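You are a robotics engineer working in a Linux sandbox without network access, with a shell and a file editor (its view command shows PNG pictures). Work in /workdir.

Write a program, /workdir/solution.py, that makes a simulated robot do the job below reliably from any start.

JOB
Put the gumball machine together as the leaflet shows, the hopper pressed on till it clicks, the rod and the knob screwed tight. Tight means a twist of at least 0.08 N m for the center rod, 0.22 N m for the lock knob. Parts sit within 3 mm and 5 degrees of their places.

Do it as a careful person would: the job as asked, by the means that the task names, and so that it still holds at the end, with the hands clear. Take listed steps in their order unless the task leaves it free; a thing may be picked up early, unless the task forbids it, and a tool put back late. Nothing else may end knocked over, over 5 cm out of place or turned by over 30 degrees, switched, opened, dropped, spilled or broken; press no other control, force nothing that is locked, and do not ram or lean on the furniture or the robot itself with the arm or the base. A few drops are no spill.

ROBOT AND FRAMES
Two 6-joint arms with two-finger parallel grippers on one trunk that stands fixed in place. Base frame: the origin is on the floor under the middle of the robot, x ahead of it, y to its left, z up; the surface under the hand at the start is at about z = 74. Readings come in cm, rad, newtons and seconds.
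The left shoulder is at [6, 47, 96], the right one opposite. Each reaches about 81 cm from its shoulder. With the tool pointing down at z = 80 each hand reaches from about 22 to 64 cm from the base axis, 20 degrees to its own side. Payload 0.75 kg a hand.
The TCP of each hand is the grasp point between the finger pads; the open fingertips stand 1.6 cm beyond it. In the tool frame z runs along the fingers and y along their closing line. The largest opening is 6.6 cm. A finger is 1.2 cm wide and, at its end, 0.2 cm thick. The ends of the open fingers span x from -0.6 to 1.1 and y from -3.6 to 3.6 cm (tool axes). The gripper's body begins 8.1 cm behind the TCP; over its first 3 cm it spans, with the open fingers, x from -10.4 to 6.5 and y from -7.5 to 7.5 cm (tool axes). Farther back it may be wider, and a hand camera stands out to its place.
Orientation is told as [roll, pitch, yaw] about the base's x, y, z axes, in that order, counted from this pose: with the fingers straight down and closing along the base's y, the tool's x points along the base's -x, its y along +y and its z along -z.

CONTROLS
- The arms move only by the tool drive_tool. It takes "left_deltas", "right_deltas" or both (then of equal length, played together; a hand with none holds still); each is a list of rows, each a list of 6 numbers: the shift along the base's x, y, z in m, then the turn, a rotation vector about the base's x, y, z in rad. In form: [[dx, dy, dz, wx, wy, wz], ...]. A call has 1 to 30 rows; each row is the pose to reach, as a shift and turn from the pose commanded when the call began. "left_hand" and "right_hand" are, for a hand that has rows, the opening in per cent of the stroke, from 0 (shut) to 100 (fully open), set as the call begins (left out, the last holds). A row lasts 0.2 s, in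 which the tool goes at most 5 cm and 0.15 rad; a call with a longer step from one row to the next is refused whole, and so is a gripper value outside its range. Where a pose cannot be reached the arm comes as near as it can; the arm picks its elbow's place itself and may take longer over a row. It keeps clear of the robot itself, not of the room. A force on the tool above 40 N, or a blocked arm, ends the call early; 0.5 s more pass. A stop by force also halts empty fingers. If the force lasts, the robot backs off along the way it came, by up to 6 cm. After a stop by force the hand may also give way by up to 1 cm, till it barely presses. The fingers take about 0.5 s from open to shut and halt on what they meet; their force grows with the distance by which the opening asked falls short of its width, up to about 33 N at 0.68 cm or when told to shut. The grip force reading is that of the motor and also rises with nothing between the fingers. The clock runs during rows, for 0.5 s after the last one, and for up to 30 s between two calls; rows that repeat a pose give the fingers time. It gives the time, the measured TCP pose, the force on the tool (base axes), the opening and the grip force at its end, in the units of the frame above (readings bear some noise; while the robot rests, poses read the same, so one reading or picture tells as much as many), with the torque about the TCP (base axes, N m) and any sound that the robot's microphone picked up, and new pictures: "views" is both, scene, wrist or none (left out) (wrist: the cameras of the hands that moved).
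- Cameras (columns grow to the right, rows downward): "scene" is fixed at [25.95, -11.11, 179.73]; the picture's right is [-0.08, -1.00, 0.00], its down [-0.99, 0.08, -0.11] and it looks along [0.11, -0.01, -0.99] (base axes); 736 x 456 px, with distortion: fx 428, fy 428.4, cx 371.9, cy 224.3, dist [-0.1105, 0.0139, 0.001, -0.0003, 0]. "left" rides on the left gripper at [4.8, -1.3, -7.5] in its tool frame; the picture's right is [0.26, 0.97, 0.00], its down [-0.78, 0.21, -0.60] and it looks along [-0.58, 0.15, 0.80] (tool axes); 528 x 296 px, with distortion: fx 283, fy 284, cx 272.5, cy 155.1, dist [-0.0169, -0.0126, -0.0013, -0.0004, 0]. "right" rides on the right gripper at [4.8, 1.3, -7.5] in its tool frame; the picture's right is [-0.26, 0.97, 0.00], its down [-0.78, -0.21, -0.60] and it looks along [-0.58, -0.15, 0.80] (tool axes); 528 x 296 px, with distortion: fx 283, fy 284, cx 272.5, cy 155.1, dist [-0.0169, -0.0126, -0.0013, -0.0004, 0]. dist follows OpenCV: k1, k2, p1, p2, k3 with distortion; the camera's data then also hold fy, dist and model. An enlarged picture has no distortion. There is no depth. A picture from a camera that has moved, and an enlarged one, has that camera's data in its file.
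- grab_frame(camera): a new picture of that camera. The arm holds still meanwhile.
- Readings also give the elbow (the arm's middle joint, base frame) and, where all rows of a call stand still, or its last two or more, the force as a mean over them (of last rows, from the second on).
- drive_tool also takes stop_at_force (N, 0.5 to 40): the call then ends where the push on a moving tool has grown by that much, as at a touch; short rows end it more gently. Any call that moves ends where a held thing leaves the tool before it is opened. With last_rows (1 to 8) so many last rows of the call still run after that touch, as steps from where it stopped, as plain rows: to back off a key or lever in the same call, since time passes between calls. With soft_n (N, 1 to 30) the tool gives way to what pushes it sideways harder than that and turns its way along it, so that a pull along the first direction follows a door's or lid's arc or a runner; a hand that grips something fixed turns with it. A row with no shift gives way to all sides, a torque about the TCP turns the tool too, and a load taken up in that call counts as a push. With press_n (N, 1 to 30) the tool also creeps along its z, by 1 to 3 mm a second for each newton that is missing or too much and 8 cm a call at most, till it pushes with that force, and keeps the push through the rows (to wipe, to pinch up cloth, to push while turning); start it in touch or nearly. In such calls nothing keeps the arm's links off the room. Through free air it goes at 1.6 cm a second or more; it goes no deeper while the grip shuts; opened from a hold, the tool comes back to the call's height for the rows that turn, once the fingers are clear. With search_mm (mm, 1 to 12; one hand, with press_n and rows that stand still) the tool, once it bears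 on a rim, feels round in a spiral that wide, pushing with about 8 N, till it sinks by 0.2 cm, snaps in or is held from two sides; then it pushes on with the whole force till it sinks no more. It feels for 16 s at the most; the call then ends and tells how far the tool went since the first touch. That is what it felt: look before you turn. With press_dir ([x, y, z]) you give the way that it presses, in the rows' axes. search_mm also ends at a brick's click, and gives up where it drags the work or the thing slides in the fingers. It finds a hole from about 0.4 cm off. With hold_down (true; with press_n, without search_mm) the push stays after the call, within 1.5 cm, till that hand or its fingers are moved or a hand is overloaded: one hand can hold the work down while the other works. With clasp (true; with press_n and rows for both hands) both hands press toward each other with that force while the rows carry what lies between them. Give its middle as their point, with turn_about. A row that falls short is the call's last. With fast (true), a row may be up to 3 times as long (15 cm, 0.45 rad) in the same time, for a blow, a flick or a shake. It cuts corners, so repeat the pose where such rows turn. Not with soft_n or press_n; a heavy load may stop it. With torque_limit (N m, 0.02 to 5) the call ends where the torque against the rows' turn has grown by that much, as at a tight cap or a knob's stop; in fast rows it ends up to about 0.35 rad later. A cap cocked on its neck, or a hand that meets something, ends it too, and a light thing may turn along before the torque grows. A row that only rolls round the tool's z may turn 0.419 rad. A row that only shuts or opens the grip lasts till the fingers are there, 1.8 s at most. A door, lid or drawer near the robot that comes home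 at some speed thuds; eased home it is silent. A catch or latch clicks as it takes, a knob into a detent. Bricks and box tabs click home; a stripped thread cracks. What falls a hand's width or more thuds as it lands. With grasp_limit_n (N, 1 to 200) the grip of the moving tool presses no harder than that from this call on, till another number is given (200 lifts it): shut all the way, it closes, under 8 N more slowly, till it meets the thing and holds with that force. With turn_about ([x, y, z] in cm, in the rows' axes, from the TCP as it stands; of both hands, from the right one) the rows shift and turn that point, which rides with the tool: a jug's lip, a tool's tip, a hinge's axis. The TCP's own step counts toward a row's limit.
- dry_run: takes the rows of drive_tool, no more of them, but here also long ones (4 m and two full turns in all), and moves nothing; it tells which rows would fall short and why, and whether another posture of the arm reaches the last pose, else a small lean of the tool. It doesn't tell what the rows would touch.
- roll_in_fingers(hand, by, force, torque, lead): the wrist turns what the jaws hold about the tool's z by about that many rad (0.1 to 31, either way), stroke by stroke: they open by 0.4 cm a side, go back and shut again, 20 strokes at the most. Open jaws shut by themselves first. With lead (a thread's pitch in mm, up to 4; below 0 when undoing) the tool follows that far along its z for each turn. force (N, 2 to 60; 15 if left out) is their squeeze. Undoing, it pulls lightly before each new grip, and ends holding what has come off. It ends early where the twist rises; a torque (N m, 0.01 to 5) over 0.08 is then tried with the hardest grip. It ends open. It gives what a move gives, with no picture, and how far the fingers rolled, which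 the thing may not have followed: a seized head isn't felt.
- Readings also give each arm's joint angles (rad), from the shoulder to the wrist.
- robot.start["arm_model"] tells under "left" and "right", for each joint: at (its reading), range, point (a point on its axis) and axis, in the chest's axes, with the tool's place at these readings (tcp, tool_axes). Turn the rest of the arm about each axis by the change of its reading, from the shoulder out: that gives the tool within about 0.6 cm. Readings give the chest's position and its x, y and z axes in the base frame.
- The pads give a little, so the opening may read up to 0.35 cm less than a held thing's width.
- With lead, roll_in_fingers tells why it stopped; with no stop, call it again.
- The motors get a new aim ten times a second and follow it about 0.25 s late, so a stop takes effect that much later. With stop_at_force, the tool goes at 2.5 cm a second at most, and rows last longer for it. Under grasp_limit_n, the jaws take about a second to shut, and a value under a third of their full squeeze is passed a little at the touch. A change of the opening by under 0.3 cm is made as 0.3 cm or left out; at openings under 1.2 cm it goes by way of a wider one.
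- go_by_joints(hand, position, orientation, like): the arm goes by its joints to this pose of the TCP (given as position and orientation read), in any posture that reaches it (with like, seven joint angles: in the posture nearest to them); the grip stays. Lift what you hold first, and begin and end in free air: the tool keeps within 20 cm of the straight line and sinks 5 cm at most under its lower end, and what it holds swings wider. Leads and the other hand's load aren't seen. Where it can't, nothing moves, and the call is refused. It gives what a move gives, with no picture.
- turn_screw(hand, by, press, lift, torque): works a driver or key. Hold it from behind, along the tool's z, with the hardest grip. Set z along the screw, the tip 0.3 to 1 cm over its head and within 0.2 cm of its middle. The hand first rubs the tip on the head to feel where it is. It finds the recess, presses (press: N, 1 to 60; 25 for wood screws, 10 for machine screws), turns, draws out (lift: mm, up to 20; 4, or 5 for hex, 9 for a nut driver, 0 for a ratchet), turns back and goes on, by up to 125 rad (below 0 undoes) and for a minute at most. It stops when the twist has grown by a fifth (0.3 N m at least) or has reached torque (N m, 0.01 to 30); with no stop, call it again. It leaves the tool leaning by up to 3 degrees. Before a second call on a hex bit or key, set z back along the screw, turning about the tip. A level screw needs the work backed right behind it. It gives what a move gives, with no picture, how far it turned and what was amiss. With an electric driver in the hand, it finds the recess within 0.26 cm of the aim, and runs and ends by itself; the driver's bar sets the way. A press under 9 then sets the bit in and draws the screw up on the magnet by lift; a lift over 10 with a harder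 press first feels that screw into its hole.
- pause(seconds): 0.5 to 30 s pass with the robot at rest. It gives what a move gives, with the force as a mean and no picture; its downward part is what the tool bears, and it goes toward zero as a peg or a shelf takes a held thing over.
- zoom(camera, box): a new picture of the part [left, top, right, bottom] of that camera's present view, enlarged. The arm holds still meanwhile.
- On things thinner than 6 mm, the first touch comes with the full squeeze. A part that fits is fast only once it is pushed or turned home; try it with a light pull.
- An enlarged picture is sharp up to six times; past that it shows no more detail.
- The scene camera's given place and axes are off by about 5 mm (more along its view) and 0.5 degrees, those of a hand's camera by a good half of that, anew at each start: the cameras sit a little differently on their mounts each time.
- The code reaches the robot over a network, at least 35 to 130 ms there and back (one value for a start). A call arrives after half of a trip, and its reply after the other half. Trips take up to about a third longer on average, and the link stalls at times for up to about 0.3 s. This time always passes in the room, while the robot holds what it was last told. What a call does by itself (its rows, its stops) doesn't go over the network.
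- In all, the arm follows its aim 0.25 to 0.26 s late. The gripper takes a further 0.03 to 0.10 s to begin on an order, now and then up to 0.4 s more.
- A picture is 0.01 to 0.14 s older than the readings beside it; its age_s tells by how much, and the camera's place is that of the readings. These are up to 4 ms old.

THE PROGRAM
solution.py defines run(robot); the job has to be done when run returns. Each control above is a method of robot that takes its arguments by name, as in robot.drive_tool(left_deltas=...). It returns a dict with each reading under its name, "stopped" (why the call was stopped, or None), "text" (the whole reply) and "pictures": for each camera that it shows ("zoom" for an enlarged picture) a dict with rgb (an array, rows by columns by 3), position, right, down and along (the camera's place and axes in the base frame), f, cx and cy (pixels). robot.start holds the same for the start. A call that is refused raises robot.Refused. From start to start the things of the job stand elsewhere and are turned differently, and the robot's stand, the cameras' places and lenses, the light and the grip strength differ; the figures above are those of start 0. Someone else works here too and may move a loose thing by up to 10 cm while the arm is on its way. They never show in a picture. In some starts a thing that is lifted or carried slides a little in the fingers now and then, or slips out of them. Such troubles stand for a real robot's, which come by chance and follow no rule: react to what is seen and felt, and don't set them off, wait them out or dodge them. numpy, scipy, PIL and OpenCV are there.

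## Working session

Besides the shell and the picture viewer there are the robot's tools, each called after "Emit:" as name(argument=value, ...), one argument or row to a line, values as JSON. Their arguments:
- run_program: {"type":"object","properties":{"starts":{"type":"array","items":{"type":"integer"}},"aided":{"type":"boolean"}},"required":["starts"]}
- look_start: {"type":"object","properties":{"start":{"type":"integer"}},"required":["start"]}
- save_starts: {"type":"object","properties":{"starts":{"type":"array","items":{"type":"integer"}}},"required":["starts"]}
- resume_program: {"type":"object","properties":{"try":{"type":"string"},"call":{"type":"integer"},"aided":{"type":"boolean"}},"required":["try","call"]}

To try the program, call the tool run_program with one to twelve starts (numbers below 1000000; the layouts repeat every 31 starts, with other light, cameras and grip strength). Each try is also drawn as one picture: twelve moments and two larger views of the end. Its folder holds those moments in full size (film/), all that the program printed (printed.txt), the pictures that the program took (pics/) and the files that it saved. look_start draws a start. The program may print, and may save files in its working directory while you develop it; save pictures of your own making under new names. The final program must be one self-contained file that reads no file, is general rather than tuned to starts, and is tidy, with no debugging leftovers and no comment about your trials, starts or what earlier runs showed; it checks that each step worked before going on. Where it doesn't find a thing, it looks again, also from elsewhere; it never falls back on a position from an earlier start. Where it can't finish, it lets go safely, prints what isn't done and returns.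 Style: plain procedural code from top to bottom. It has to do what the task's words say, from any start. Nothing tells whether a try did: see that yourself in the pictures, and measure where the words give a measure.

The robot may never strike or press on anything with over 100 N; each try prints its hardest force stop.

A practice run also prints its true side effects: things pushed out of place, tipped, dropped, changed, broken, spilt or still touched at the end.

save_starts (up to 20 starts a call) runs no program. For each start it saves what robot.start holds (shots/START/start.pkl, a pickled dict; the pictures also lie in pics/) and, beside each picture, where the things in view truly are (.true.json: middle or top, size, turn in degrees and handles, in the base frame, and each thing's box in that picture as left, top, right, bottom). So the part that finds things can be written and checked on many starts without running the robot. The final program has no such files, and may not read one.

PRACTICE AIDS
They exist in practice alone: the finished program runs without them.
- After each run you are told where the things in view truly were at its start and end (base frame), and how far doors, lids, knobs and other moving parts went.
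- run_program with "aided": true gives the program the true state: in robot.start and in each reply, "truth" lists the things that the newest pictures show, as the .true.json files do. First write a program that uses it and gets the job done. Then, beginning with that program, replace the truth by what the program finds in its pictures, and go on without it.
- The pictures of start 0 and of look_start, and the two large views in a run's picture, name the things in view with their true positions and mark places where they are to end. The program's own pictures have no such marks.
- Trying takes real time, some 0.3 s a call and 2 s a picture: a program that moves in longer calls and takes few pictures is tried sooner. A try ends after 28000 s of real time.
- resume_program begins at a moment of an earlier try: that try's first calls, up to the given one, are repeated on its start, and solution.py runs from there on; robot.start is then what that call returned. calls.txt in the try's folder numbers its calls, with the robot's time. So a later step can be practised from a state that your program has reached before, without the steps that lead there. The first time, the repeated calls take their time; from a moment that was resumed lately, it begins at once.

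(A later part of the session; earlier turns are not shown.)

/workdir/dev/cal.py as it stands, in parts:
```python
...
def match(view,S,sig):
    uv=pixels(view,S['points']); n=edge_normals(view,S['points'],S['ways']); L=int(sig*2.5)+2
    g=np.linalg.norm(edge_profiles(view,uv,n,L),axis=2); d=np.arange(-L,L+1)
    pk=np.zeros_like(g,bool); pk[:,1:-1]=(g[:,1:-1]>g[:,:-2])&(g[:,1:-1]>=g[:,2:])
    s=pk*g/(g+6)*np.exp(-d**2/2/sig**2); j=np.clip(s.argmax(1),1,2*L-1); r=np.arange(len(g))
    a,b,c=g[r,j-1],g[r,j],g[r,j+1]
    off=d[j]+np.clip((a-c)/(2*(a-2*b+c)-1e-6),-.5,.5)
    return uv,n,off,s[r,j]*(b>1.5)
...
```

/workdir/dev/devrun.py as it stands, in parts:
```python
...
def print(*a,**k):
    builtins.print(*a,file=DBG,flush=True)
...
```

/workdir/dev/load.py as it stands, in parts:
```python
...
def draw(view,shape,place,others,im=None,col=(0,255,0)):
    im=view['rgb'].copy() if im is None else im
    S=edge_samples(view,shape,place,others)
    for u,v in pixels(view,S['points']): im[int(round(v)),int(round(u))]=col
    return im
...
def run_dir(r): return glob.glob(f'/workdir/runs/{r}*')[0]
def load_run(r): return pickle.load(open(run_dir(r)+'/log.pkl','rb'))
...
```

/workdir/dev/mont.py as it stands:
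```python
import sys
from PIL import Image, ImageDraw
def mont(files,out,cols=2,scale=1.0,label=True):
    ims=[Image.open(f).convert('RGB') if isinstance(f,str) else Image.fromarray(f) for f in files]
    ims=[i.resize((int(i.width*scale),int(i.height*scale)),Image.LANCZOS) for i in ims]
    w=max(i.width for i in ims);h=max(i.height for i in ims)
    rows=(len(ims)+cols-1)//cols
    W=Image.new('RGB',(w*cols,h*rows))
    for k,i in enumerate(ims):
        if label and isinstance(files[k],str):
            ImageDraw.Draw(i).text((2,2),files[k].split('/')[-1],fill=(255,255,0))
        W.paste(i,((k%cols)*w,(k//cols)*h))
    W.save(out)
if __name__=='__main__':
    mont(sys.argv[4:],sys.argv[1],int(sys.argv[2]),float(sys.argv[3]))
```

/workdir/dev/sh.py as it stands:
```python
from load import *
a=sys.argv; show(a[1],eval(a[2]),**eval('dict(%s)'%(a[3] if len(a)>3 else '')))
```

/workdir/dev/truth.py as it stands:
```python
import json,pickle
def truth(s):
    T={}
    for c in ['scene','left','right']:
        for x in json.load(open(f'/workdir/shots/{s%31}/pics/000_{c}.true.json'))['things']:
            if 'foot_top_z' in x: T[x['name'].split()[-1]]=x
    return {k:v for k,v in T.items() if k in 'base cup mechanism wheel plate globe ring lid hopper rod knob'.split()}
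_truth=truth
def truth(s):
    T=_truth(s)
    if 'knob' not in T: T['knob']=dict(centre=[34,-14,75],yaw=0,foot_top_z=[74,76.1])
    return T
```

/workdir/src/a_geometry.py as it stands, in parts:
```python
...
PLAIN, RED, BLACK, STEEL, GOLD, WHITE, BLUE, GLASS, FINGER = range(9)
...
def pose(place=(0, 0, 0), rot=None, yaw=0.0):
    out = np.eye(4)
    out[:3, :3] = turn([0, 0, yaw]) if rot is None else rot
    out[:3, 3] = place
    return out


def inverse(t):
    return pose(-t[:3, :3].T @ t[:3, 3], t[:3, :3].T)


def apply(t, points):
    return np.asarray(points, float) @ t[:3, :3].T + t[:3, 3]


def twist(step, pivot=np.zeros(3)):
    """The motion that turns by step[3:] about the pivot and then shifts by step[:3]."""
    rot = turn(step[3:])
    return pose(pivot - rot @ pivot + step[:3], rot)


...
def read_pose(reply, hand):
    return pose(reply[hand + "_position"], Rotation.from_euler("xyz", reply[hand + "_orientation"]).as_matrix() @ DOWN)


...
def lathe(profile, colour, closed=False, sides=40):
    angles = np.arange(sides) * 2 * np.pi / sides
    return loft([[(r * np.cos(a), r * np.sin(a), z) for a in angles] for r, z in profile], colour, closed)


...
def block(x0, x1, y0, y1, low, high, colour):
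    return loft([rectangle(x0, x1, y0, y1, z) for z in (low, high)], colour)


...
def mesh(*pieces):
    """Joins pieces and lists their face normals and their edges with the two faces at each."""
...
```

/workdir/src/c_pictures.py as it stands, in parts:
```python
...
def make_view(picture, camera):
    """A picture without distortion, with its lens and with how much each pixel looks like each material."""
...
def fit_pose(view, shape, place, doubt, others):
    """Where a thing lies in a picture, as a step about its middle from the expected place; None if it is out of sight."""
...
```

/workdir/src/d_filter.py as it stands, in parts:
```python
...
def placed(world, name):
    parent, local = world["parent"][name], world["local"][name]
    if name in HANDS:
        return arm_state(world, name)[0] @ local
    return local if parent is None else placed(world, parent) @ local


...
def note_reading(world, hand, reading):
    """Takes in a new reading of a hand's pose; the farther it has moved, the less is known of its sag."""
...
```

View /tmp/a.png

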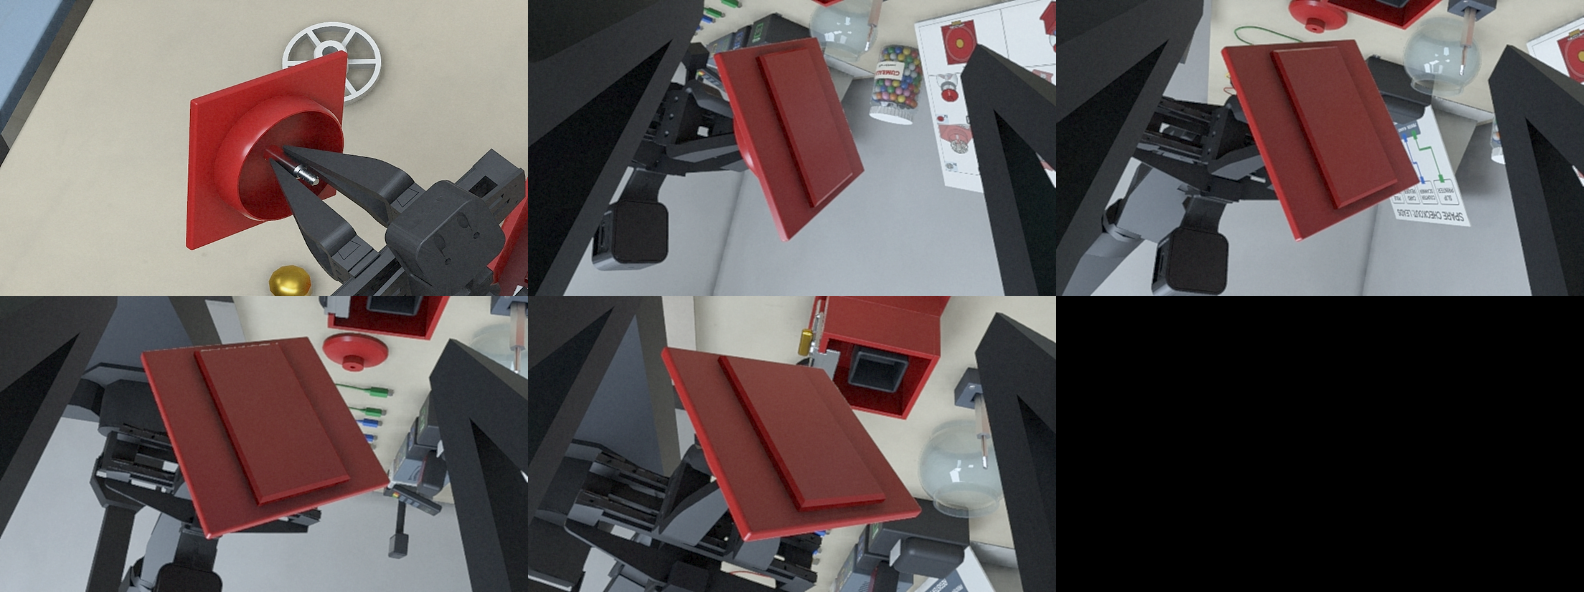

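```bash
cd /workdir; awk '/CHECKPOINT knob_held/,0' runs/041_start8/dbg.txt | grep -v "^   obs\|not seen\|lined" | cut -c1-110 | awk 'NR<16 || (NR<150 && NR%3==0) || NR>=150' | head -130
```

```text
CHECKPOINT knob_held 935
   over knob [ -3.6   0.   29.1   2.8 -10.3  -0.7] TRUE [-0.5  0. ] foot 25.5 yaw 75 tilt 1 w 2.63
    low 0.35 0.17 [0.1 0.  7.8] [0.71, 0.35, 0.91]
    low 0.7 0.24 [0.1 0.3 5.1] [0.36, 0.22, 0.89]
    low 1.05 0.37 [0.6 0.1 2.9] [0.86, 0.7, 3.81]
   #1012 drive_tool: heard: pop
    low 1.4 0.37 [ 1.5  0.4 -0.5] [2.35, 2.06, 4.25]
    low 1.75 0.7 [ 1.8  0.5 -0.7] [0.9, 0.23, 12.53]
   lowered knob [ 1.6  0.4 -0.2 -0.4  0.8  0.3] TRUE [-0.1 -0.1] foot 22.7 yaw 75 tilt 6 w 2.63
T 1577.0
CHECKPOINT knob_in 1021
   inspected knob [ 1.   0.6 -0.5 -0.3  0.4  0.7] TRUE [-0.1  0. ] foot 22.7 yaw 75 tilt 0 w 3.73
    20 0.0 0.0 [-1.74, -1.41, -0.21] 2.66 ([43.9, -25.6, 97.8], -36.0)
    40 0.0 0.05 [0.17, 0.1, 0.08] 2.66 ([43.9, -25.6, 97.8], -56.0)
    60 0.0 0.04 [-1.35, -1.42, 0.16] 2.66 ([43.9, -25.5, 97.8], -75.0)
    120 0.054 0.05 [2.0, -0.28, 1.63] 2.66 ([43.9, -25.6, 97.8], -135.0)
    180 0.054 0.05 [0.05, -0.85, -0.15] 2.66 ([43.9, -25.6, 97.7], 165.0)
    240 0.058 0.02 [0.39, -0.73, 1.36] 2.66 ([43.9, -25.6, 97.7], 105.0)
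    300 0.058 0.03 [0.61, -1.06, 1.0] 2.66 ([43.9, -25.6, 97.7], 45.0)
    360 0.058 0.06 [1.03, -0.28, 1.71] 2.66 ([43.9, -25.6, 97.7], -15.0)
    420 0.058 0.05 [0.75, -0.85, 0.98] 2.66 ([43.9, -25.6, 97.7], -75.0)
    480 0.04 0.04 [-1.5, -1.64, -0.18] 2.66 ([43.9, -25.6, 97.7], -135.0)
    540 0.04 0.02 [1.42, -0.31, 2.48] 2.66 ([43.9, -25.6, 97.6], 165.0)
    600 0.04 0.06 [-0.63, -0.81, 0.35] 2.66 ([43.9, -25.6, 97.6], 105.0)
    660 0.046 0.03 [0.4, -0.32, 0.3] 2.66 ([43.9, -25.6, 97.6], 45.0)
    720 0.046 0.06 [-0.82, -1.52, 0.55] 2.66 ([43.9, -25.6, 97.6], -15.0)
    780 0.046 -0.01 [0.66, -0.74, 3.63] 2.66 ([43.9, -25.6, 97.6], -75.0)
    840 0.046 0.04 [0.42, -0.75, 0.66] 2.66 ([43.9, -25.6, 97.6], -135.0)
    900 0.046 0.04 [0.27, -0.69, 1.73] 2.66 ([43.9, -25.6, 97.5], 165.0)
    960 0.046 0.04 [1.62, -0.27, 3.74] 2.66 ([43.9, -25.6, 97.5], 105.0)
    1020 0.046 0.03 [0.9, -0.49, 3.09] 2.66 ([43.9, -25.6, 97.5], 45.0)
    1080 0.046 0.04 [1.0, -0.59, 0.07] 2.66 ([43.9, -25.6, 97.5], -15.0)
    1140 0.046 0.04 [-0.19, -0.86, -0.08] 2.66 ([43.9, -25.6, 97.5], -74.0)
    1200 0.042 0.01 [0.99, -0.12, 2.17] 2.71 ([43.9, -25.5, 97.5], -134.0)
    1260 0.042 0.08 [-2.32, -1.98, 0.1] 2.71 ([43.9, -25.5, 97.4], 167.0)
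    1320 0.046 0.07 [1.95, -0.15, 4.12] 2.71 ([43.9, -25.5, 97.4], 107.0)
    1380 0.046 0.06 [1.49, 0.34, 6.09] 2.71 ([43.9, -25.5, 97.4], 47.0)
    1440 0.034 0.05 [-0.3, -0.43, -0.08] 2.71 ([43.9, -25.6, 97.4], -13.0)
    1500 0.05 0.07 [-1.16, -0.91, 1.12] 2.72 ([43.9, -25.5, 97.4], -72.0)
    1560 0.05 0.06 [0.08, -0.53, 1.62] 2.72 ([43.9, -25.5, 97.4], -132.0)
    1620 0.05 0.06 [0.2, -0.26, 1.58] 2.72 ([43.9, -25.5, 97.3], 169.0)
    1680 0.06 0.07 [-1.69, -1.23, 0.22] 2.72 ([43.9, -25.5, 97.3], 109.0)
    1740 0.042 0.07 [-0.35, -0.27, 0.49] 2.72 ([43.9, -25.5, 97.3], 49.0)
    1800 0.042 0.03 [-1.35, -0.32, 0.18] 2.72 ([43.9, -25.5, 97.3], -10.0)
    1860 0.042 0.03 [0.46, -0.46, 3.03] 2.74 ([43.9, -25.5, 97.3], -70.0)
    1920 0.042 0.04 [0.24, -0.06, -0.01] 2.74 ([43.9, -25.5, 97.3], -130.0)
    1980 0.044 0.09 [0.69, -1.04, 1.29] 2.74 ([43.9, -25.5, 97.2], 171.0)
    2040 0.044 0.05 [-1.11, -1.65, -0.21] 2.74 ([43.9, -25.5, 97.2], 111.0)
    2100 0.044 0.05 [1.11, -0.36, 5.58] 2.74 ([43.9, -25.5, 97.2], 51.0)
    2140 0.072 0.09 [2.2, 1.12, 4.95] 2.74 ([44.0, -25.5, 97.2], 12.0)
    2168 0.1 0.16 [1.04, 0.17, 0.45] 2.7 ([44.0, -25.5, 97.2], -15.0)
    2180 0.138 0.18 [2.18, 0.73, 4.12] 2.7 ([44.0, -25.5, 97.2], -27.0)
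    2192 0.132 0.19 [0.34, -0.78, 0.13] 2.7 ([44.0, -25.5, 97.2], -38.0)
    2204 0.166 0.24 [2.55, 0.26, 2.8] 2.7 ([44.0, -25.5, 97.2], -50.0)
    2216 0.154 0.24 [-1.01, -1.58, 0.05] 2.7 ([44.0, -25.5, 97.2], -60.0)
    2228 0.112 0.18 [2.51, 0.46, 3.77] 2.69 ([44.0, -25.5, 97.2], -62.0)
    2240 0.204 0.29 [0.78, -0.42, 0.0] 2.66 ([44.0, -25.5, 97.2], -64.0)
    2252 0.238 0.38 [0.71, 0.43, 2.44] 2.66 ([44.0, -25.5, 97.2], -75.0)
    2264 0.27 0.39 [-3.03, -2.09, 0.51] 2.66 ([44.0, -25.5, 97.2], -85.0)
   #1471 pause: heard: snap
    2272 0.228 0.36 [-2.43, -1.66, 0.15] 2.68 ([44.0, -25.5, 97.2], -90.0)
   #1476 drive_tool: heard: pop
   #1478 pause: heard: snap
    2276 0.224 0.34 [-3.68, -2.3, 1.16] 2.69 ([44.0, -25.5, 97.2], -90.0)
   #1482 drive_tool: heard: pop
   #1484 pause: heard: snap
   #1486 pause: heard: pop
    2280 0.048 0.14 [-3.9, -2.19, 1.54] 2.66 ([44.1, -25.5, 97.2], -90.0)
   #1489 drive_tool: heard: snap
    2300 0.094 0.16 [-1.66, -1.1, 0.04] 2.72 ([44.0, -25.5, 97.2], -91.0)
    2304 0.212 0.3 [-2.63, -2.81, -0.02] 2.69 ([44.0, -25.5, 97.2], -91.0)
   #1502 drive_tool: heard: pop
    2308 0.116 0.26 [-2.73, -2.26, 1.23] 2.69 ([44.1, -25.4, 97.2], -92.0)
   #1509 pause: heard: snap
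    2312 0.094 0.08 [-3.14, -1.97, 1.79] 2.66 ([44.1, -25.4, 97.2], -92.0)
   #1514 drive_tool: heard: pop
    2316 0.102 0.22 [-3.61, -2.84, 2.3] 2.66 ([44.1, -25.3, 97.2], -93.0)
   #1523 pause: heard: snap
   #1524 pause: heard: pop
    2320 0.05 0.1 [-3.12, -2.5, 3.11] 2.63 ([44.2, -25.4, 97.2], -93.0)
   #1531 pause: heard: snap
    2324 0.118 0.2 [-2.3, -1.31, 6.29] 2.62 ([44.3, -25.3, 97.2], -93.0)
   #1532 drive_tool: heard: pop
    2328 -0.008 -0.04 [-4.57, -2.06, -0.06] 0.0 ([45.5, -25.4, 97.2], -91.0)
   #1538 drive_tool: stopped in row 1 (right hand): the held thing left the tool; the commanded pose is now th
rld, todo)
    ~~~~~~~~^^^^^^^^^^^^^
  File "solution.py", line 1731, in assemble
    install(world, todo[0])
    ~~~~~~~^^^^^^^^^^^^^^^^
  File "solution.py", line 1690, in install
    fasten(world, name)
    ~~~~~~^^^^^^^^^^^^^
  File "solution.py", line 1703, in fasten
    screw_down(world, name)
    ~~~~~~~~~~^^^^^^^^^^^^^
  File "solution.py", line 1674, in screw_down
    print("   ", round(np.degrees(turned + stroke)), round(twist_now, 3), reply["right_moment"][2], reply["rig
                                                                                                    ~~~~~^^^^^
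KeyError: 'right_mean force'

cpu 88 calls 1544
```

```bash
cd /workdir; awk '/CHECKPOINT knob /,/CHECKPOINT knob_in/' runs/041_start8/dbg.txt | grep "obs.* knob" | cut -c1-100 | head -24
```

```text
   obs783 #917 scene knob none
   obs784 #918 scene knob n78 m0.57 s0 [-1.1  0.8 -0.  -0.  -0.  -0.3]
   obs785 #921 right knob n110 m0.59 s0 [-0.7  0.3  0.1 -0.  -0.   0.5]
   obs786 #922 right knob n203 m0.47 s1 [-0.   0.   0.1 -0.   0.  -0.4]
   obs787 #924 right knob n207 m0.43 s1 [-0.3 -0.2  0.2 -0.   0.  -0.1]
   obs788 #928 right knob n208 m0.44 s0 [ 0.1  0.2  0.  -0.   0.  -0.1]
   obs789 #935 right knob n199 m0.45 s0 [ 0.5  0.5  0.  -0.6 -0.4  0.3]
   obs790 #938 right knob n149 m0.44 s0 [-0.1  0.  -0.1 -0.  -0.1 -0.6]
   obs811 #939 left knob n16 m0.46 s11 [ -1.7  -0.4   1.4   2.6 -10.2  -0.4]
   obs812 #949 right knob n106 m0.38 s4 [ 0.2  0.1  0.2 -1.6  2.1 -0.5]
   obs823 #950 left knob n41 m0.18 s5 [ 0.4  0.2  0.6  0.  -0.2 -0.5]
   obs834 #951 right knob n107 m0.45 s1 [ 0.7  0.2 -0.8 -2.8  4.9 -0.4]
   obs845 #952 left knob n41 m0.13 s6 [-0.6 -0.1  1.7  2.4 -4.6  0.3]
   obs856 #953 right knob n123 m0.42 s0 [ 0.7  0.2 -0.6 -2.5  5.7  0.8]
   obs867 #954 left knob n45 m0.31 s33 [-0.5 -0.5  2.2  9.4 -2.2  2.8]
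   obs878 #963 right knob n110 m0.36 s5 [-0.1 -0.1 -0.6  0.7 -0.3 -0.2]
   obs889 #964 left knob n25 m0.28 s2 [-0.1 -0.1  0.5 -0.3 -0.4  0. ]
   obs900 #965 right knob n110 m0.43 s2 [ 1.2  0.1 -1.5 -4.   2.4 -1.3]
   obs911 #966 left knob n36 m0.28 s19 [-1.3 -0.2  2.1  4.7 -2.7  2.9]
   obs922 #967 right knob n115 m0.45 s0 [ 0.3  0.1 -0.3 -2.8  1.2 -1. ]
   obs933 #968 left knob n55 m0.19 s21 [ -2.   -0.2   2.2   5.7 -11.    4.3]
   obs944 #974 right knob n108 m0.44 s0 [-0.1  0.   0.1 -0.1 -0.5 -0.5]
   obs955 #975 left knob n52 m0.07 s2 [-0.4 -0.  -0.1 -0.8 -3.  -0.4]
   obs966 #976 right knob n108 m0.44 s0 [-0.1 -0.   0.1  0.1 -0.5  0.1]
```

```bash
cd /workdir; cat > dev/q2.py <<'EOF'
from load import *
L=load_run('041_start8')['log']
t=L[1468][2]['truth']; print(type(t), t.keys() if isinstance(t,dict) else '')
for x in (t if isinstance(t,list) else t['things']):
    if x['name'].split()[-1] in('knob','hopper','rod'): print(x)
print({k:v for k,v in L[1468][2].items() if k not in('truth','text')})
for i in range(1385,1490):
    n,kw,r=L[i]
    if 'right_moment' in r: print(i+1,n[:5],r['clock'],r['right_moment'],r['right_ft_force'],r['right_joint angles'][5],r['right_gripper_width'],r['right_gripper_force'],r.get('heard') or '')
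EOF
dev/py dev/q2.py | cut -c1-900 | awk 'NR<6 || NR>40'; awk '/CHECKPOINT rod_in/,/CHECKPOINT globe /' runs/041_start8/dbg.txt | grep -v "^   obs" | cut -c1-100 | tail -32
```

```text
<class 'list'> 
{'name': 'hopper', 'centre': [44.0, -25.5, 85.0], 'size': [10.4, 10.4, 5.0], 'yaw': 87.0, 'tilt': 0, 'foot_top_z': [82.5, 87.5]}
{'name': 'center rod', 'centre': [44.0, -25.5, 91.8], 'size': [1.6, 1.6, 11.0], 'yaw': 56.0, 'tilt': 0, 'foot_top_z': [86.4, 97.3]}
{'name': 'lock knob', 'centre': [44.0, -25.5, 97.2], 'size': [2.8, 2.8, 2.1], 'yaw': -89.0, 'tilt': 0, 'foot_top_z': [96.2, 98.3]}
{'stopped': None, 'clock': 2224.6, 'left_position': [39.15, -5.66, 101.43], 'left_orientation': [-0.093, -0.571, -1.309], 'left_ft_force': [-0.1, 0.0, -0.3], 'left_mean force': [0.07, 0.11, 0.18], 'left_moment': [0.02, -0.02, -0.01], 'left_gripper_width': 6.58, 'left_gripper_force': 0.1, 'left_joint angles': [0.915, 0.644, 0.0, 0.869, 0.325, 1.147, -0.483], 'left_elbow': [19.9, 28.9, 116.41], 'right_position': [43.82, -25.74, 98.74], 'right_orientation': [0.042, 0.007, 0.159], 'right_ft_force': [-1.8, -2.0, 1.1], 'right_mean force': [-2.32, -1.52, 0.39], 'right_moment': [-0.1, -0.03, 0.21], 'right_gripper_width': 2.66, 'right_gripper_force': 33.0, 'right_joint angles': [0.492, 0.265, 0.0, 1.463, 0.044, 1.408, 0.325], 'right_elbow': [18.01, -40.62, 123.39], 'chest position': [-0.01, -0.01, 96.01], 'chest axes': [[1.0, 0.0, 0.0001], [0.0, 1.0, 0.0], [-0.0001, 0.0, 1.0]]}
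1421 pause 2172.9 [0.02, -0.04, 0.11] [-0.9, -0.6, 0.5] 1.408 2.65 33.2 
1422 drive 2174.1 [0.03, 0.04, 0.29] [1.4, 0.4, 0.0] 1.408 2.66 33.1 
1423 pause 2175.2 [-0.05, -0.1, 0.28] [-0.9, 0.3, -0.2] 1.408 2.66 32.7 
1424 pause 2176.2 [-0.05, -0.11, 0.22] [-0.3, 0.6, 0.4] 1.408 2.66 33.0 
1425 pause 2177.3 [-0.01, -0.06, 0.19] [-1.0, 0.5, 0.2] 1.408 2.66 33.7 
1426 pause 2178.3 [-0.01, -0.06, 0.16] [0.3, -0.7, 0.1] 1.408 2.66 33.0 
1427 pause 2179.4 [0.01, 0.0, 0.17] [-1.0, -0.4, -0.2] 1.408 2.66 33.1 
1428 drive 2180.6 [-0.08, 0.03, 0.28] [0.7, -0.4, 1.1] 1.408 2.66 33.1 
1429 pause 2181.6 [-0.03, -0.01, 0.31] [-0.1, 0.3, 0.4] 1.408 2.66 32.7 
1430 pause 2182.7 [-0.09, -0.05, 0.26] [0.1, -1.1, 0.3] 1.408 2.66 33.0 
1431 pause 2183.8 [-0.06, -0.06, 0.22] [-0.3, -1.1, -0.4] 1.408 2.66 32.5 
1432 pause 2184.8 [0.02, -0.01, 0.19] [1.3, -2.5, 0.9] 1.408 2.66 32.3 
1433 pause 2185.9 [-0.06, -0.03, 0.15] [-0.3, -1.2, 0.7] 1.408 2.66 32.9 
1434 drive 2187.0 [-0.02, 0.1, 0.32] [0.7, 0.1, 2.8] 1.408 2.66 32.7 
1435 pause 2188.1 [-0.08, 0.02, 0.32] [1.3, 0.4, 2.5] 1.408 2.66 33.3 
1436 pause 2189.2 [-0.12, 0.04, 0.24] [0.6, -0.1, 2.8] 1.408 2.66 32.9 
1437 pause 2190.2 [-0.16, 0.05, 0.24] [-0.1, 0.2, 2.5] 1.407 2.66 32.9 
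1438 pause 2191.3 [-0.18, 0.03, 0.21] [0.7, 0.6, 1.9] 1.407 2.66 32.9 
1439 pause 2192.3 [-0.18, 0.01, 0.18] [0.8, -0.4, 1.1] 1.407 2.66 33.1 
1440 drive 2193.5 [-0.13, 0.04, 0.38] [1.2, 1.2, 3.1] 1.407 2.66 33.0 
1441 pause 2194.5 [-0.13, 0.06, 0.3] [1.0, 0.3, 3.6] 1.407 2.66 33.6 
1442 pause 2195.6 [0.01, 0.07, 0.25] [0.0, 0.4, 2.7] 1.407 2.66 32.9 
1443 pause 2196.7 [0.03, 0.1, 0.25] [1.1, 0.1, 2.8] 1.407 2.66 32.7 
1444 pause 2197.7 [0.0, 0.07, 0.21] [0.2, 0.5, 1.7] 1.407 2.66 33.1 
1445 pause 2198.8 [0.04, 0.07, 0.18] [0.2, 0.2, 1.9] 1.405 2.66 32.9 
1446 drive 2199.9 [-0.09, 0.01, 0.37] [-0.4, -0.2, 2.0] 1.405 2.66 33.6 
1447 pause 2201.0 [-0.14, 0.01, 0.31] [0.3, 0.4, 1.7] 1.405 2.66 33.0 
1448 pause 2202.1 [-0.17, -0.01, 0.23] [0.3, 0.3, 1.6] 1.405 2.66 32.6 
1449 pause 2203.1 [-0.16, 0.01, 0.23] [0.1, 0.2, 2.1] 1.405 2.66 33.4 
1450 pause 2204.2 [-0.1, 0.03, 0.2] [0.1, 0.1, 1.4] 1.405 2.66 32.7 
1451 pause 2205.2 [-0.18, -0.02, 0.17] [0.2, 0.2, 1.2] 1.405 2.66 33.4 
1452 drive 2206.4 [-0.07, 0.04, 0.36] [-2.4, -1.1, 0.2] 1.405 2.66 32.8 
1453 pause 2207.4 [-0.09, -0.02, 0.33] [-2.0, -0.4, 0.1] 1.405 2.66 33.0 
1454 pause 2208.5 [-0.03, 0.0, 0.28] [-2.3, -1.4, -0.4] 1.405 2.66 33.1 
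1455 pause 2209.6 [0.01, -0.03, 0.28] [-1.6, -1.1, -0.5] 1.405 2.66 33.4 
1456 pause 2210.6 [-0.03, 0.02, 0.24] [-2.6, -1.3, 0.7] 1.405 2.66 32.4 
1457 pause 2211.7 [-0.05, -0.05, 0.18] [-1.5, -2.0, -0.2] 1.405 2.66 32.7 
1458 drive 2212.8 [-0.14, -0.07, 0.39] [-2.6, -2.1, -0.1] 1.407 2.66 33.4 
1459 pause 2213.9 [-0.21, -0.1, 0.31] [-3.1, -2.2, 0.4] 1.407 2.66 32.7 
1460 pause 2215.0 [-0.21, -0.11, 0.3] [-2.2, -2.6, 0.5] 1.407 2.66 33.1 
1461 pause 2216.0 [-0.03, -0.06, 0.28] [-3.0, -1.5, 0.1] 1.407 2.66 33.1 
1462 pause 2217.1 [0.16, -0.05, 0.25] [-2.9, -2.0, 0.5] 1.407 2.66 32.9 
1463 pause 2218.1 [0.12, -0.03, 0.21] [-3.0, -1.6, -0.1] 1.407 2.66 33.1 
1464 drive 2219.3 [-0.1, -0.01, 0.36] [-2.0, -2.5, -0.1] 1.407 2.66 32.5 
1465 pause 2220.4 [-0.2, 0.01, 0.3] [-3.1, -2.2, 0.1] 1.408 2.66 32.7 
1466 pause 2221.4 [-0.24, -0.04, 0.25] [-2.4, -1.7, 0.2] 1.408 2.66 32.8 
1467 pause 2222.5 [-0.1, 0.0, 0.26] [-2.0, -1.7, 1.2] 1.408 2.66 33.3 
1468 pause 2223.5 [-0.12, -0.01, 0.23] [-2.4, -2.0, 0.1] 1.408 2.66 32.4 
1469 pause 2224.6 [-0.1, -0.03, 0.21] [-1.8, -2.0, 1.1] 1.408 2.66 33.0 
1470 drive 2225.8 [-0.05, 0.06, 0.36] [-2.0, -1.4, 0.4] 1.408 2.68 33.0 pop
1471 pause 2226.8 [-0.03, -0.02, 0.29] [-4.1, -3.2, 0.9] 1.41 2.68 33.2 snap
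1472 pause 2227.9 [0.0, -0.01, 0.24] [-2.8, -2.8, 1.0] 1.41 2.68 33.1 
1473 pause 2228.9 [-0.05, 0.0, 0.19] [-3.4, -0.7, 0.3] 1.41 2.68 32.8 
1474 pause 2230.0 [-0.04, 0.02, 0.24] [-2.7, -1.7, 0.7] 1.41 2.68 32.9 
1475 pause 2231.1 [-0.06, 0.01, 0.18] [-2.5, -1.5, 0.2] 1.41 2.68 32.7 
1476 drive 2232.2 [0.04, -0.04, 0.34] [-3.4, -1.4, -0.3] 1.412 2.7 32.6 pop
1477 pause 2233.3 [-0.05, 0.07, 0.3] [-1.8, -0.5, 0.3] 1.412 2.69 33.0 
1478 pause 2234.3 [-0.19, 0.0, 0.24] [-4.1, -2.5, 1.6] 1.412 2.69 33.1 snap
1479 pause 2235.4 [-0.14, -0.02, 0.23] [-4.2, -1.8, 0.9] 1.412 2.69 33.1 
1480 pause 2236.4 [-0.24, 0.07, 0.16] [-3.0, -1.7, 0.6] 1.412 2.69 33.0 
1481 pause 2237.5 [-0.19, 0.07, 0.19] [-4.1, -1.9, 1.3] 1.414 2.69 33.0 
1482 drive 2238.7 [-0.08, 0.11, 0.14] [-4.4, -2.4, 4.3] 1.414 2.68 33.2 pop
1483 pause 2239.7 [-0.08, 0.15, 0.09] [-0.5, -0.8, -1.4] 1.414 2.68 33.0 
1484 pause 2240.8 [-0.2, -0.01, 0.04] [-4.9, -2.2, -0.1] 1.414 2.66 33.1 snap
1485 pause 2241.8 [-0.06, -0.02, 0.04] [-5.1, -2.2, -0.3] 1.412 2.66 32.8 
1486 pause 2242.9 [-0.15, 0.13, 0.03] [-0.9, -1.1, -0.4] 1.412 2.66 33.2 pop
1487 pause 2244.0 [-0.06, 0.13, 0.04] [-1.2, -1.5, -0.4] 1.412 2.66 32.8 
1488 drive 2247.1 [-0.04, -0.03, -0.01] [1.0, 0.5, 0.0] 1.407 4.07 0.0 
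1489 drive 2249.0 [-0.02, 0.07, -0.03] [3.1, 1.2, 0.9] 1.407 2.75 12.6 snap
1490 drive 2250.5 [0.03, -0.15, 0.16] [-2.4, -1.7, 0.3] 1.41 2.72 11.9 
    1620 0.044 0.07 [2.82, 0.11, -0.12] 1.33 ([44.0, -25.6, 92.0], -121.0)
    1640 0.044 0.05 [2.52, 1.33, 0.6] 1.33 ([44.0, -25.6, 92.0], -141.0)
    1660 0.044 0.02 [3.35, 1.36, -0.2] 1.33 ([43.9, -25.6, 92.0], -161.0)
    1680 0.044 0.03 [3.78, 0.7, -0.06] 1.33 ([44.0, -25.6, 92.0], 179.0)
    1700 0.044 0.03 [0.47, 0.26, -0.21] 1.33 ([44.0, -25.6, 91.9], 159.0)
    1720 0.044 0.02 [2.44, 0.8, 0.16] 1.33 ([44.0, -25.6, 91.9], 139.0)
    1740 0.044 0.02 [1.84, -0.24, -0.25] 1.33 ([44.0, -25.6, 91.9], 119.0)
    1760 0.044 -0.01 [-0.29, 0.64, -0.39] 1.33 ([44.0, -25.6, 91.9], 99.0)
    1780 0.044 0.01 [0.72, -1.0, 0.21] 1.33 ([44.0, -25.6, 91.9], 79.0)
    1800 0.044 0.03 [1.38, -0.38, -0.31] 1.33 ([44.0, -25.6, 91.9], 59.0)
    1820 0.044 0.04 [0.81, 0.33, -0.25] 1.33 ([44.0, -25.6, 91.9], 39.0)
    1840 0.044 0.04 [-0.06, -0.58, 0.33] 1.33 ([44.0, -25.6, 91.9], 19.0)
    1860 0.044 0.0 [1.01, -0.32, -0.66] 1.33 ([44.0, -25.6, 91.9], -1.0)
    1880 0.044 -0.01 [2.99, 1.7, 0.0] 1.33 ([44.0, -25.6, 91.9], -21.0)
    1900 0.044 0.05 [0.64, -0.27, -0.15] 1.33 ([44.0, -25.6, 91.9], -41.0)
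    1920 0.044 -0.01 [1.06, -0.78, 0.27] 1.33 ([44.0, -25.6, 91.9], -61.0)
    1940 0.044 0.04 [2.2, 1.04, 0.06] 1.33 ([44.0, -25.6, 91.9], -80.0)
    1960 0.044 0.04 [2.32, 1.08, 0.77] 1.33 ([44.0, -25.6, 91.9], -100.0)
    1980 0.044 0.04 [3.23, 1.17, 0.01] 1.33 ([44.0, -25.6, 91.9], -120.0)
    2000 0.044 0.02 [2.03, 1.57, -0.07] 1.33 ([44.0, -25.6, 91.9], -140.0)
    2020 0.022 0.07 [0.99, 0.16, -1.01] 1.33 ([44.0, -25.6, 91.9], -160.0)
    2040 0.032 0.07 [2.09, 0.34, -0.19] 1.33 ([43.9, -25.6, 91.9], 180.0)
    2060 0.032 0.06 [2.44, 1.14, 0.37] 1.33 ([43.9, -25.6, 91.8], 159.0)
    2080 0.032 0.01 [2.04, 0.44, 0.15] 1.33 ([43.9, -25.6, 91.8], 139.0)
    2100 0.032 0.03 [3.96, 1.43, 0.03] 1.33 ([43.9, -25.6, 91.8], 119.0)
    2120 0.032 0.02 [0.47, -0.39, 1.27] 1.33 ([44.0, -25.6, 91.8], 99.0)
    2140 0.064 0.1 [1.37, 0.27, 0.35] 1.33 ([44.0, -25.6, 91.8], 80.0)
    2160 0.128 0.14 [0.77, -0.98, -0.06] 1.33 ([43.9, -25.6, 91.8], 62.0)
    2164 0.166 0.16 [0.01, -0.44, 2.35] 1.3 ([44.0, -25.6, 91.8], 58.0)
    2168 0.354 0.39 [0.84, 0.25, 1.81] 1.33 ([44.0, -25.6, 91.8], 58.0)
T 1159.3
CHECKPOINT globe 732
```

```bash
cd /workdir; dev/py dev/sh.py 041_start8 "[786,789,790,811,812,823,944,955,966]" "gamma=.7"
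```

```text
(no output)
```

View /tmp/a.png

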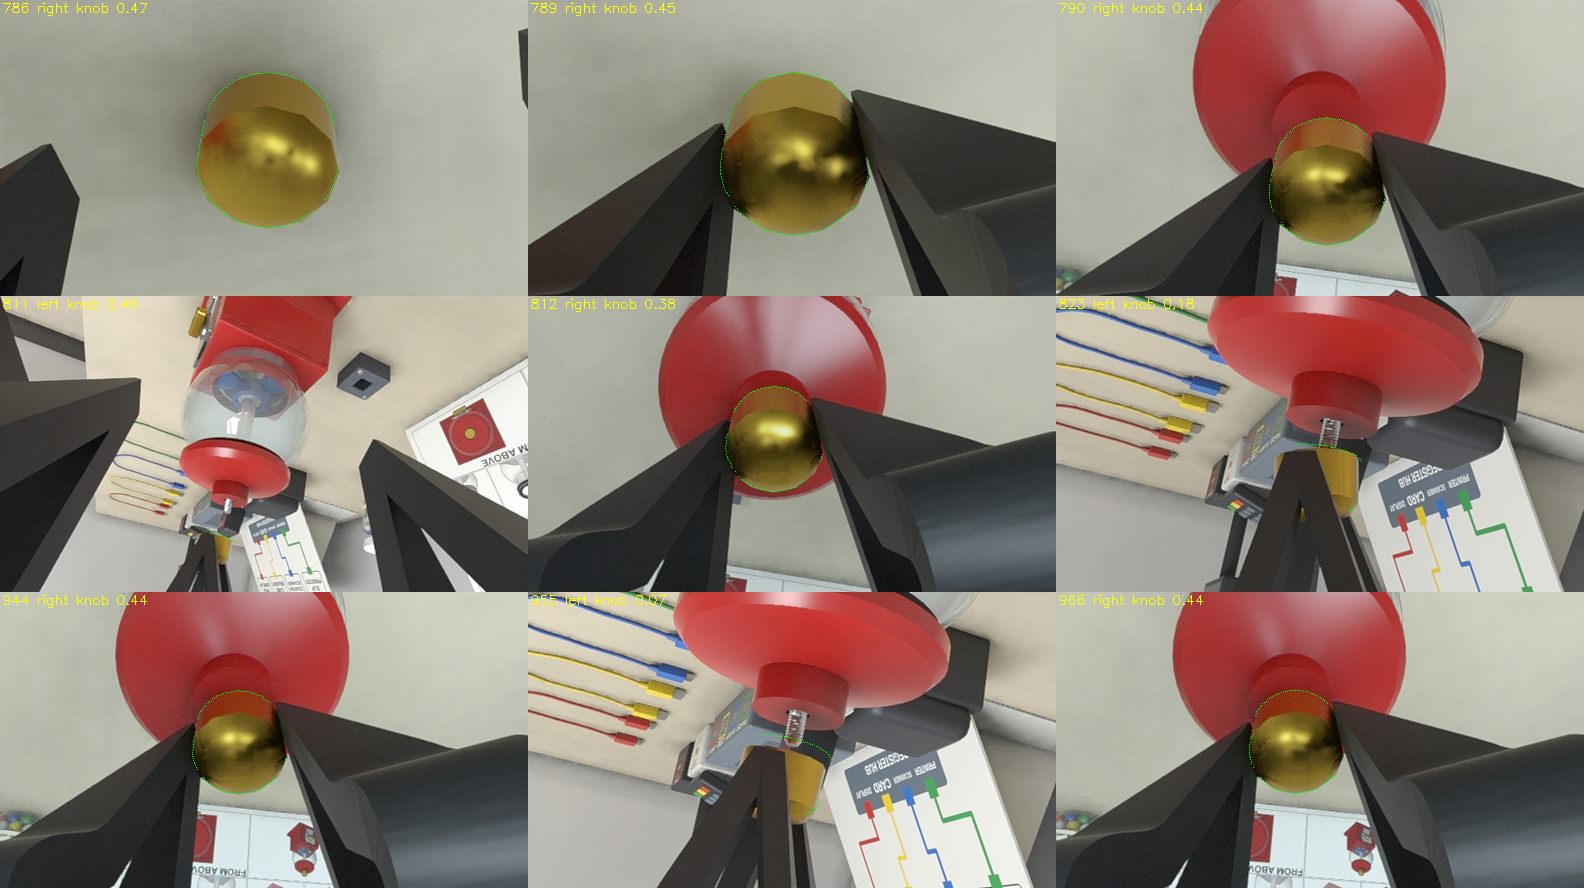

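```bash
cd /workdir; cat > dev/q3.py <<'EOF'
from load import *
R=run_dir('043'); w,t,n=pickle.load(open(run_dir('041_start20')+'/cp_hopper_held.pkl','rb'))
L=load_run('043')['log']; fs=sorted(glob.glob(R+'/pics/*zoom.png'))[-4:]
body=mesh(block(-5.2, 5.2, -5.2, 5.2, 0.55, 1.08, RED),lathe([(3.62, 1.08), (3.9, 1.08), (3.9, 2.6), (3.75, 2.93), (3.62, 2.93)], RED, True))
ims=[]
for f in fs:
    j=json.load(open(f[:-3]+'json')); j=j.get('camera',j) if isinstance(j.get('camera'),dict) else j
    v=make_view(dict(j,rgb=cv2.imread(f)[...,::-1].copy()),'left')
    note_reading(w,'right',read_pose([r for n,k,r in L if 'right_position' in r][-1],'right')); note_reading(w,'left',v['pose']@inverse(w['mount']['left'])); v['pose']=placed(w,'left eye')
    T=placed(w,'hopper'); fit=fit_pose(v,body,T,np.diag(np.square([.5,.5,.5,.04,.04,.04])),[]); T=twist(fit['step'],apply(T,body['middle']))@T
    best=[]
    for q in (0,1):
      for a in (4.3,4.4,4.5,4.6):
        for b in np.arange(2.3,3.2,.1):
            P=mesh(block(-a,a,-b,b,0,.55,RED)); f2=fit_pose(v,P,T@pose(yaw=q*np.pi/2),np.eye(6)*1e-7,[(body,T)])
            best.append((round(f2['merit'],3),q,a,round(b,1)))
    best.sort(reverse=True); print(round(fit['merit'],2),best[:4],[x for x in best if x[1]!=best[0][1]][0])
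    _,q,a,b=best[0]; im=draw(v,body,T,[]); ims.append(draw(v,mesh(block(-a,a,-b,b,0,.55,RED)),T@pose(yaw=q*np.pi/2),[(body,T)],im))
mont(ims,'/tmp/a.png',2)
EOF
dev/py dev/q3.py | sed 's/np.float64//g'
```

```text
0.61 [((0.553), 0, 4.4, (2.5)), ((0.552), 0, 4.5, (2.5)), ((0.54), 0, 4.6, (2.5)), ((0.52), 0, 4.3, (2.5))] ((0.216), 1, 4.3, (3.2))
0.7 [((0.574), 0, 4.6, (2.5)), ((0.559), 0, 4.4, (2.5)), ((0.557), 0, 4.6, (2.4)), ((0.55), 0, 4.6, (2.8))] ((0.184), 1, 4.5, (3.2))
0.56 [((0.642), 0, 4.4, (2.4)), ((0.59), 0, 4.5, (2.4)), ((0.556), 0, 4.6, (2.4)), ((0.551), 0, 4.4, (2.6))] ((0.157), 1, 4.6, (2.9))
0.6 [((0.542), 0, 4.5, (2.5)), ((0.534), 0, 4.4, (2.5)), ((0.531), 0, 4.3, (2.5)), ((0.49), 0, 4.6, (2.5))] ((0.22), 1, 4.3, (2.9))
```

View /tmp/a.png

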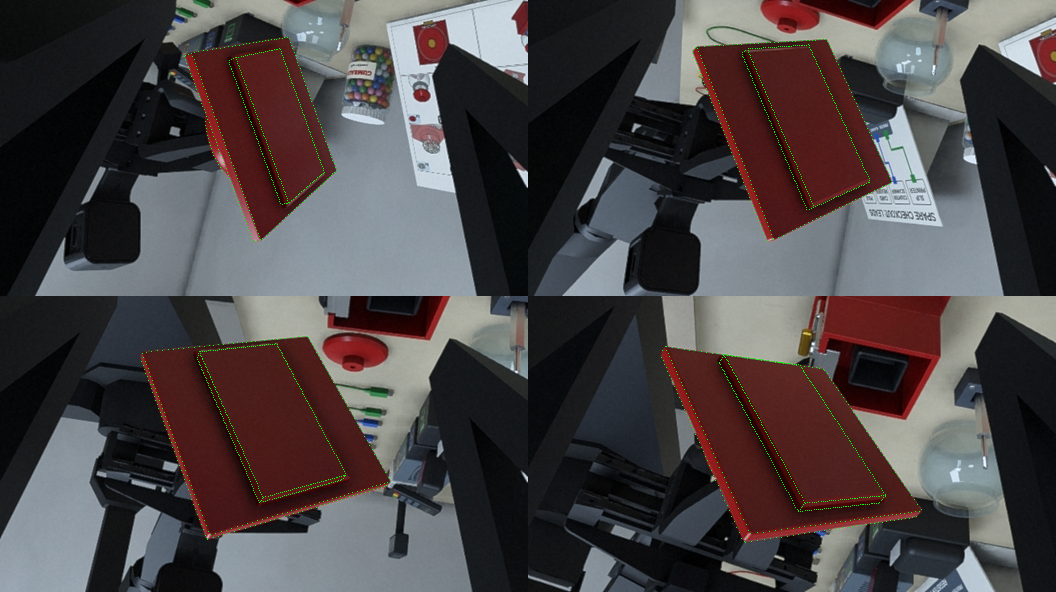

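```bash
cd /workdir; grep "obs.* \(wheel\|cup\) \|not seen by both \(wheel\|cup\)\|lowered \(wheel\|cup\)" runs/041_start8/dbg.txt | grep -B2 -A1 "not seen" | cut -c1-100; cat > dev/ms.py <<'EOF'
import sys,re,glob,collections,numpy as np
D=collections.defaultdict(list)
for f in [x for a in sys.argv[1:] for x in glob.glob('/workdir/runs/%s*/dbg.txt'%a)]:
    cur=None
    for l in open(f):
        m=re.match(r'CHECKPOINT ([a-z]+)(_held|_in)?',l)
        if m: cur=(m[1],m[2] or '')
        m=re.match(r'   obs\d+ #\d+ (\w+) (\w+) n(\d+) m([\d.]+) s(\d+)',l)
        if m and cur and (m[2]==cur[0] or m[1]=='scene'): D[m[2],m[1],'' if m[1]=='scene' else cur[1]].append((float(m[4]),int(m[3])))
for k in sorted(D):
    a=np.array(D[k]); print('%-28s'%' '.join(k),len(a),np.percentile(a[:,0],[0,5,50]).round(2),'n',np.percentile(a[:,1],[0,50]).round())
EOF
python3 dev/ms.py 041
```

```text
   obs52 #99 right cup n419 m0.32 s3 [-0.5 -0.1 -0.4 -0.2  2.2  0. ]
   obs54 #100 left cup none
   not seen by both cup
   obs56 #101 right cup n407 m0.29 s1 [ 1.2 -0.8 -1.3  0.4 -1.5  0.2]
   obs58 #102 left cup none
   not seen by both cup
   obs60 #103 right cup n363 m0.31 s0 [ 0.8 -0.3 -0.6 -1.   3.2 -0.6]
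   obs62 #104 left cup none
   not seen by both cup
   lowered cup [ 1.6 -1.3 -2.5 -0.7  3.1  0. ] TRUE [0.9 0. ] foot 4.2 yaw 180 tilt 1 w 4.88
--
   obs237 #323 left wheel n65 m0.39 s2 [ 0.   0.3 -0.5 -1.1 -0.5 -0.1]
   obs240 #323 left cup none
   not seen by both wheel
   obs242 #324 right wheel n225 m0.26 s1 [ 0.3  1.   0.9 -0.3  0.7  3.9]
--
   obs247 #325 left wheel n72 m0.40 s1 [-0.1  2.5  0.8 -0.4  0.1 -0.5]
   obs250 #325 left cup none
   not seen by both wheel
   obs252 #326 right wheel n226 m0.28 s1 [ 0.4 -0.9 -0.1  0.2  0.6  5.2]
--
   obs257 #327 left wheel n57 m0.44 s0 [-0.4  1.3  0.5  0.1 -0.2  0.5]
   obs260 #327 left cup none
   not seen by both wheel
   lowered wheel [ 0.1  2.9  1.6 -1.3 -0.6  0.1] TRUE [ 0.1 -0.1] foot 9.6 yaw 60 tilt 0 w 2.02
base scene                   24 [0.52 0.56 0.66] n [32. 65.]
cup left _held               6 [0.26 0.27 0.37] n [40. 84.]
cup left _in                 4 [0.27 0.27 0.3 ] n [39. 70.]
cup right                    22 [0.43 0.45 0.53] n [212. 392.]
cup right _held              9 [0.29 0.29 0.31] n [363. 426.]
cup right _in                2 [0.34 0.34 0.36] n [449. 457.]
cup scene                    3 [0.59 0.59 0.61] n [127. 133.]
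globe left _held             3 [0.34 0.34 0.39] n [213. 346.]
globe left _in               3 [0.44 0.44 0.48] n [135. 432.]
globe right                  5 [0.4 0.4 0.4] n [625. 666.]
globe right _held            4 [0.27 0.27 0.29] n [485. 644.]
globe right _in              1 [0.33 0.33 0.33] n [489. 489.]
globe scene                  19 [0.45 0.45 0.46] n [500. 500.]
hopper left _held            26 [0.47 0.51 0.57] n [244. 322.]
hopper left _in              24 [0.61 0.61 0.64] n [287. 338.]
hopper right                 30 [0.52 0.56 0.6 ] n [347. 446.]
hopper right _held           26 [0.54 0.57 0.6 ] n [323. 337.]
hopper right _in             12 [0.58 0.59 0.61] n [341. 384.]
hopper scene                 9 [0.72 0.73 0.76] n [165. 192.]
knob left _held              22 [0.01 0.02 0.04] n [16. 50.]
knob left _in                4 [0.19 0.2  0.26] n [34. 70.]
knob right                   5 [0.43 0.43 0.45] n [110. 203.]
knob right _held             22 [0.36 0.36 0.44] n [104. 109.]
knob right _in               2 [0.34 0.35 0.4 ] n [119. 122.]
knob scene                   22 [0.56 0.57 0.63] n [63. 78.]
lid left _held               4 [0.32 0.33 0.42] n [145. 270.]
lid left _in                 3 [0.39 0.39 0.4 ] n [334. 336.]
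lid right                    5 [0.55 0.55 0.6 ] n [284. 317.]
lid right _held              4 [0.51 0.52 0.57] n [244. 252.]
lid right _in                1 [0.57 0.57 0.57] n [249. 249.]
lid scene                    21 [0.66 0.66 0.68] n [172. 194.]
mechanism left               12 [0.59 0.6  0.6 ] n [369. 408.]
mechanism left _held         8 [0.5  0.51 0.55] n [187. 280.]
mechanism left _in           6 [0.53 0.53 0.55] n [220. 224.]
mechanism right              10 [0.56 0.57 0.6 ] n [309. 373.]
mechanism right _held        8 [0.52 0.52 0.55] n [286. 306.]
mechanism right _in          2 [0.53 0.53 0.55] n [306. 316.]
mechanism scene              7 [0.59 0.59 0.61] n [110. 111.]
plate left                   6 [0.52 0.52 0.56] n [310. 352.]
plate left _held             3 [0.45 0.46 0.52] n [ 70. 121.]
plate left _in               3 [0.6 0.6 0.6] n [126. 156.]
plate right                  5 [0.55 0.55 0.57] n [323. 366.]
plate right _held            3 [0.48 0.48 0.48] n [276. 296.]
plate right _in              1 [0.5 0.5 0.5] n [271. 271.]
plate scene                  16 [0.59 0.6  0.62] n [87. 95.]
ring left _held              5 [0.55 0.55 0.57] n [161. 215.]
ring left _in                3 [0.51 0.51 0.51] n [281. 322.]
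ring right                   5 [0.49 0.49 0.53] n [252. 321.]
ring right _held             5 [0.47 0.47 0.48] n [218. 223.]
ring right _in               1 [0.5 0.5 0.5] n [262. 262.]
ring scene                   20 [0.73 0.73 0.84] n [140. 152.]
rod left _held               4 [0.77 0.77 0.8 ] n [ 67. 220.]
rod left _in                 4 [0.78 0.78 0.79] n [160. 178.]
rod right                    5 [0.51 0.53 0.61] n [230. 337.]
rod right _held              4 [0.56 0.56 0.58] n [244. 249.]
rod right _in                2 [0.65 0.65 0.68] n [240. 261.]
wheel left _held             6 [0.39 0.39 0.56] n [57. 98.]
wheel left _in               3 [0.63 0.63 0.64] n [111. 196.]
wheel right                  5 [0.44 0.45 0.56] n [351. 549.]
wheel right _held            6 [0.26 0.26 0.41] n [223. 327.]
wheel right _in              1 [0.54 0.54 0.54] n [267. 267.]
wheel scene                  14 [0.85 0.86 0.87] n [151. 160.]
```

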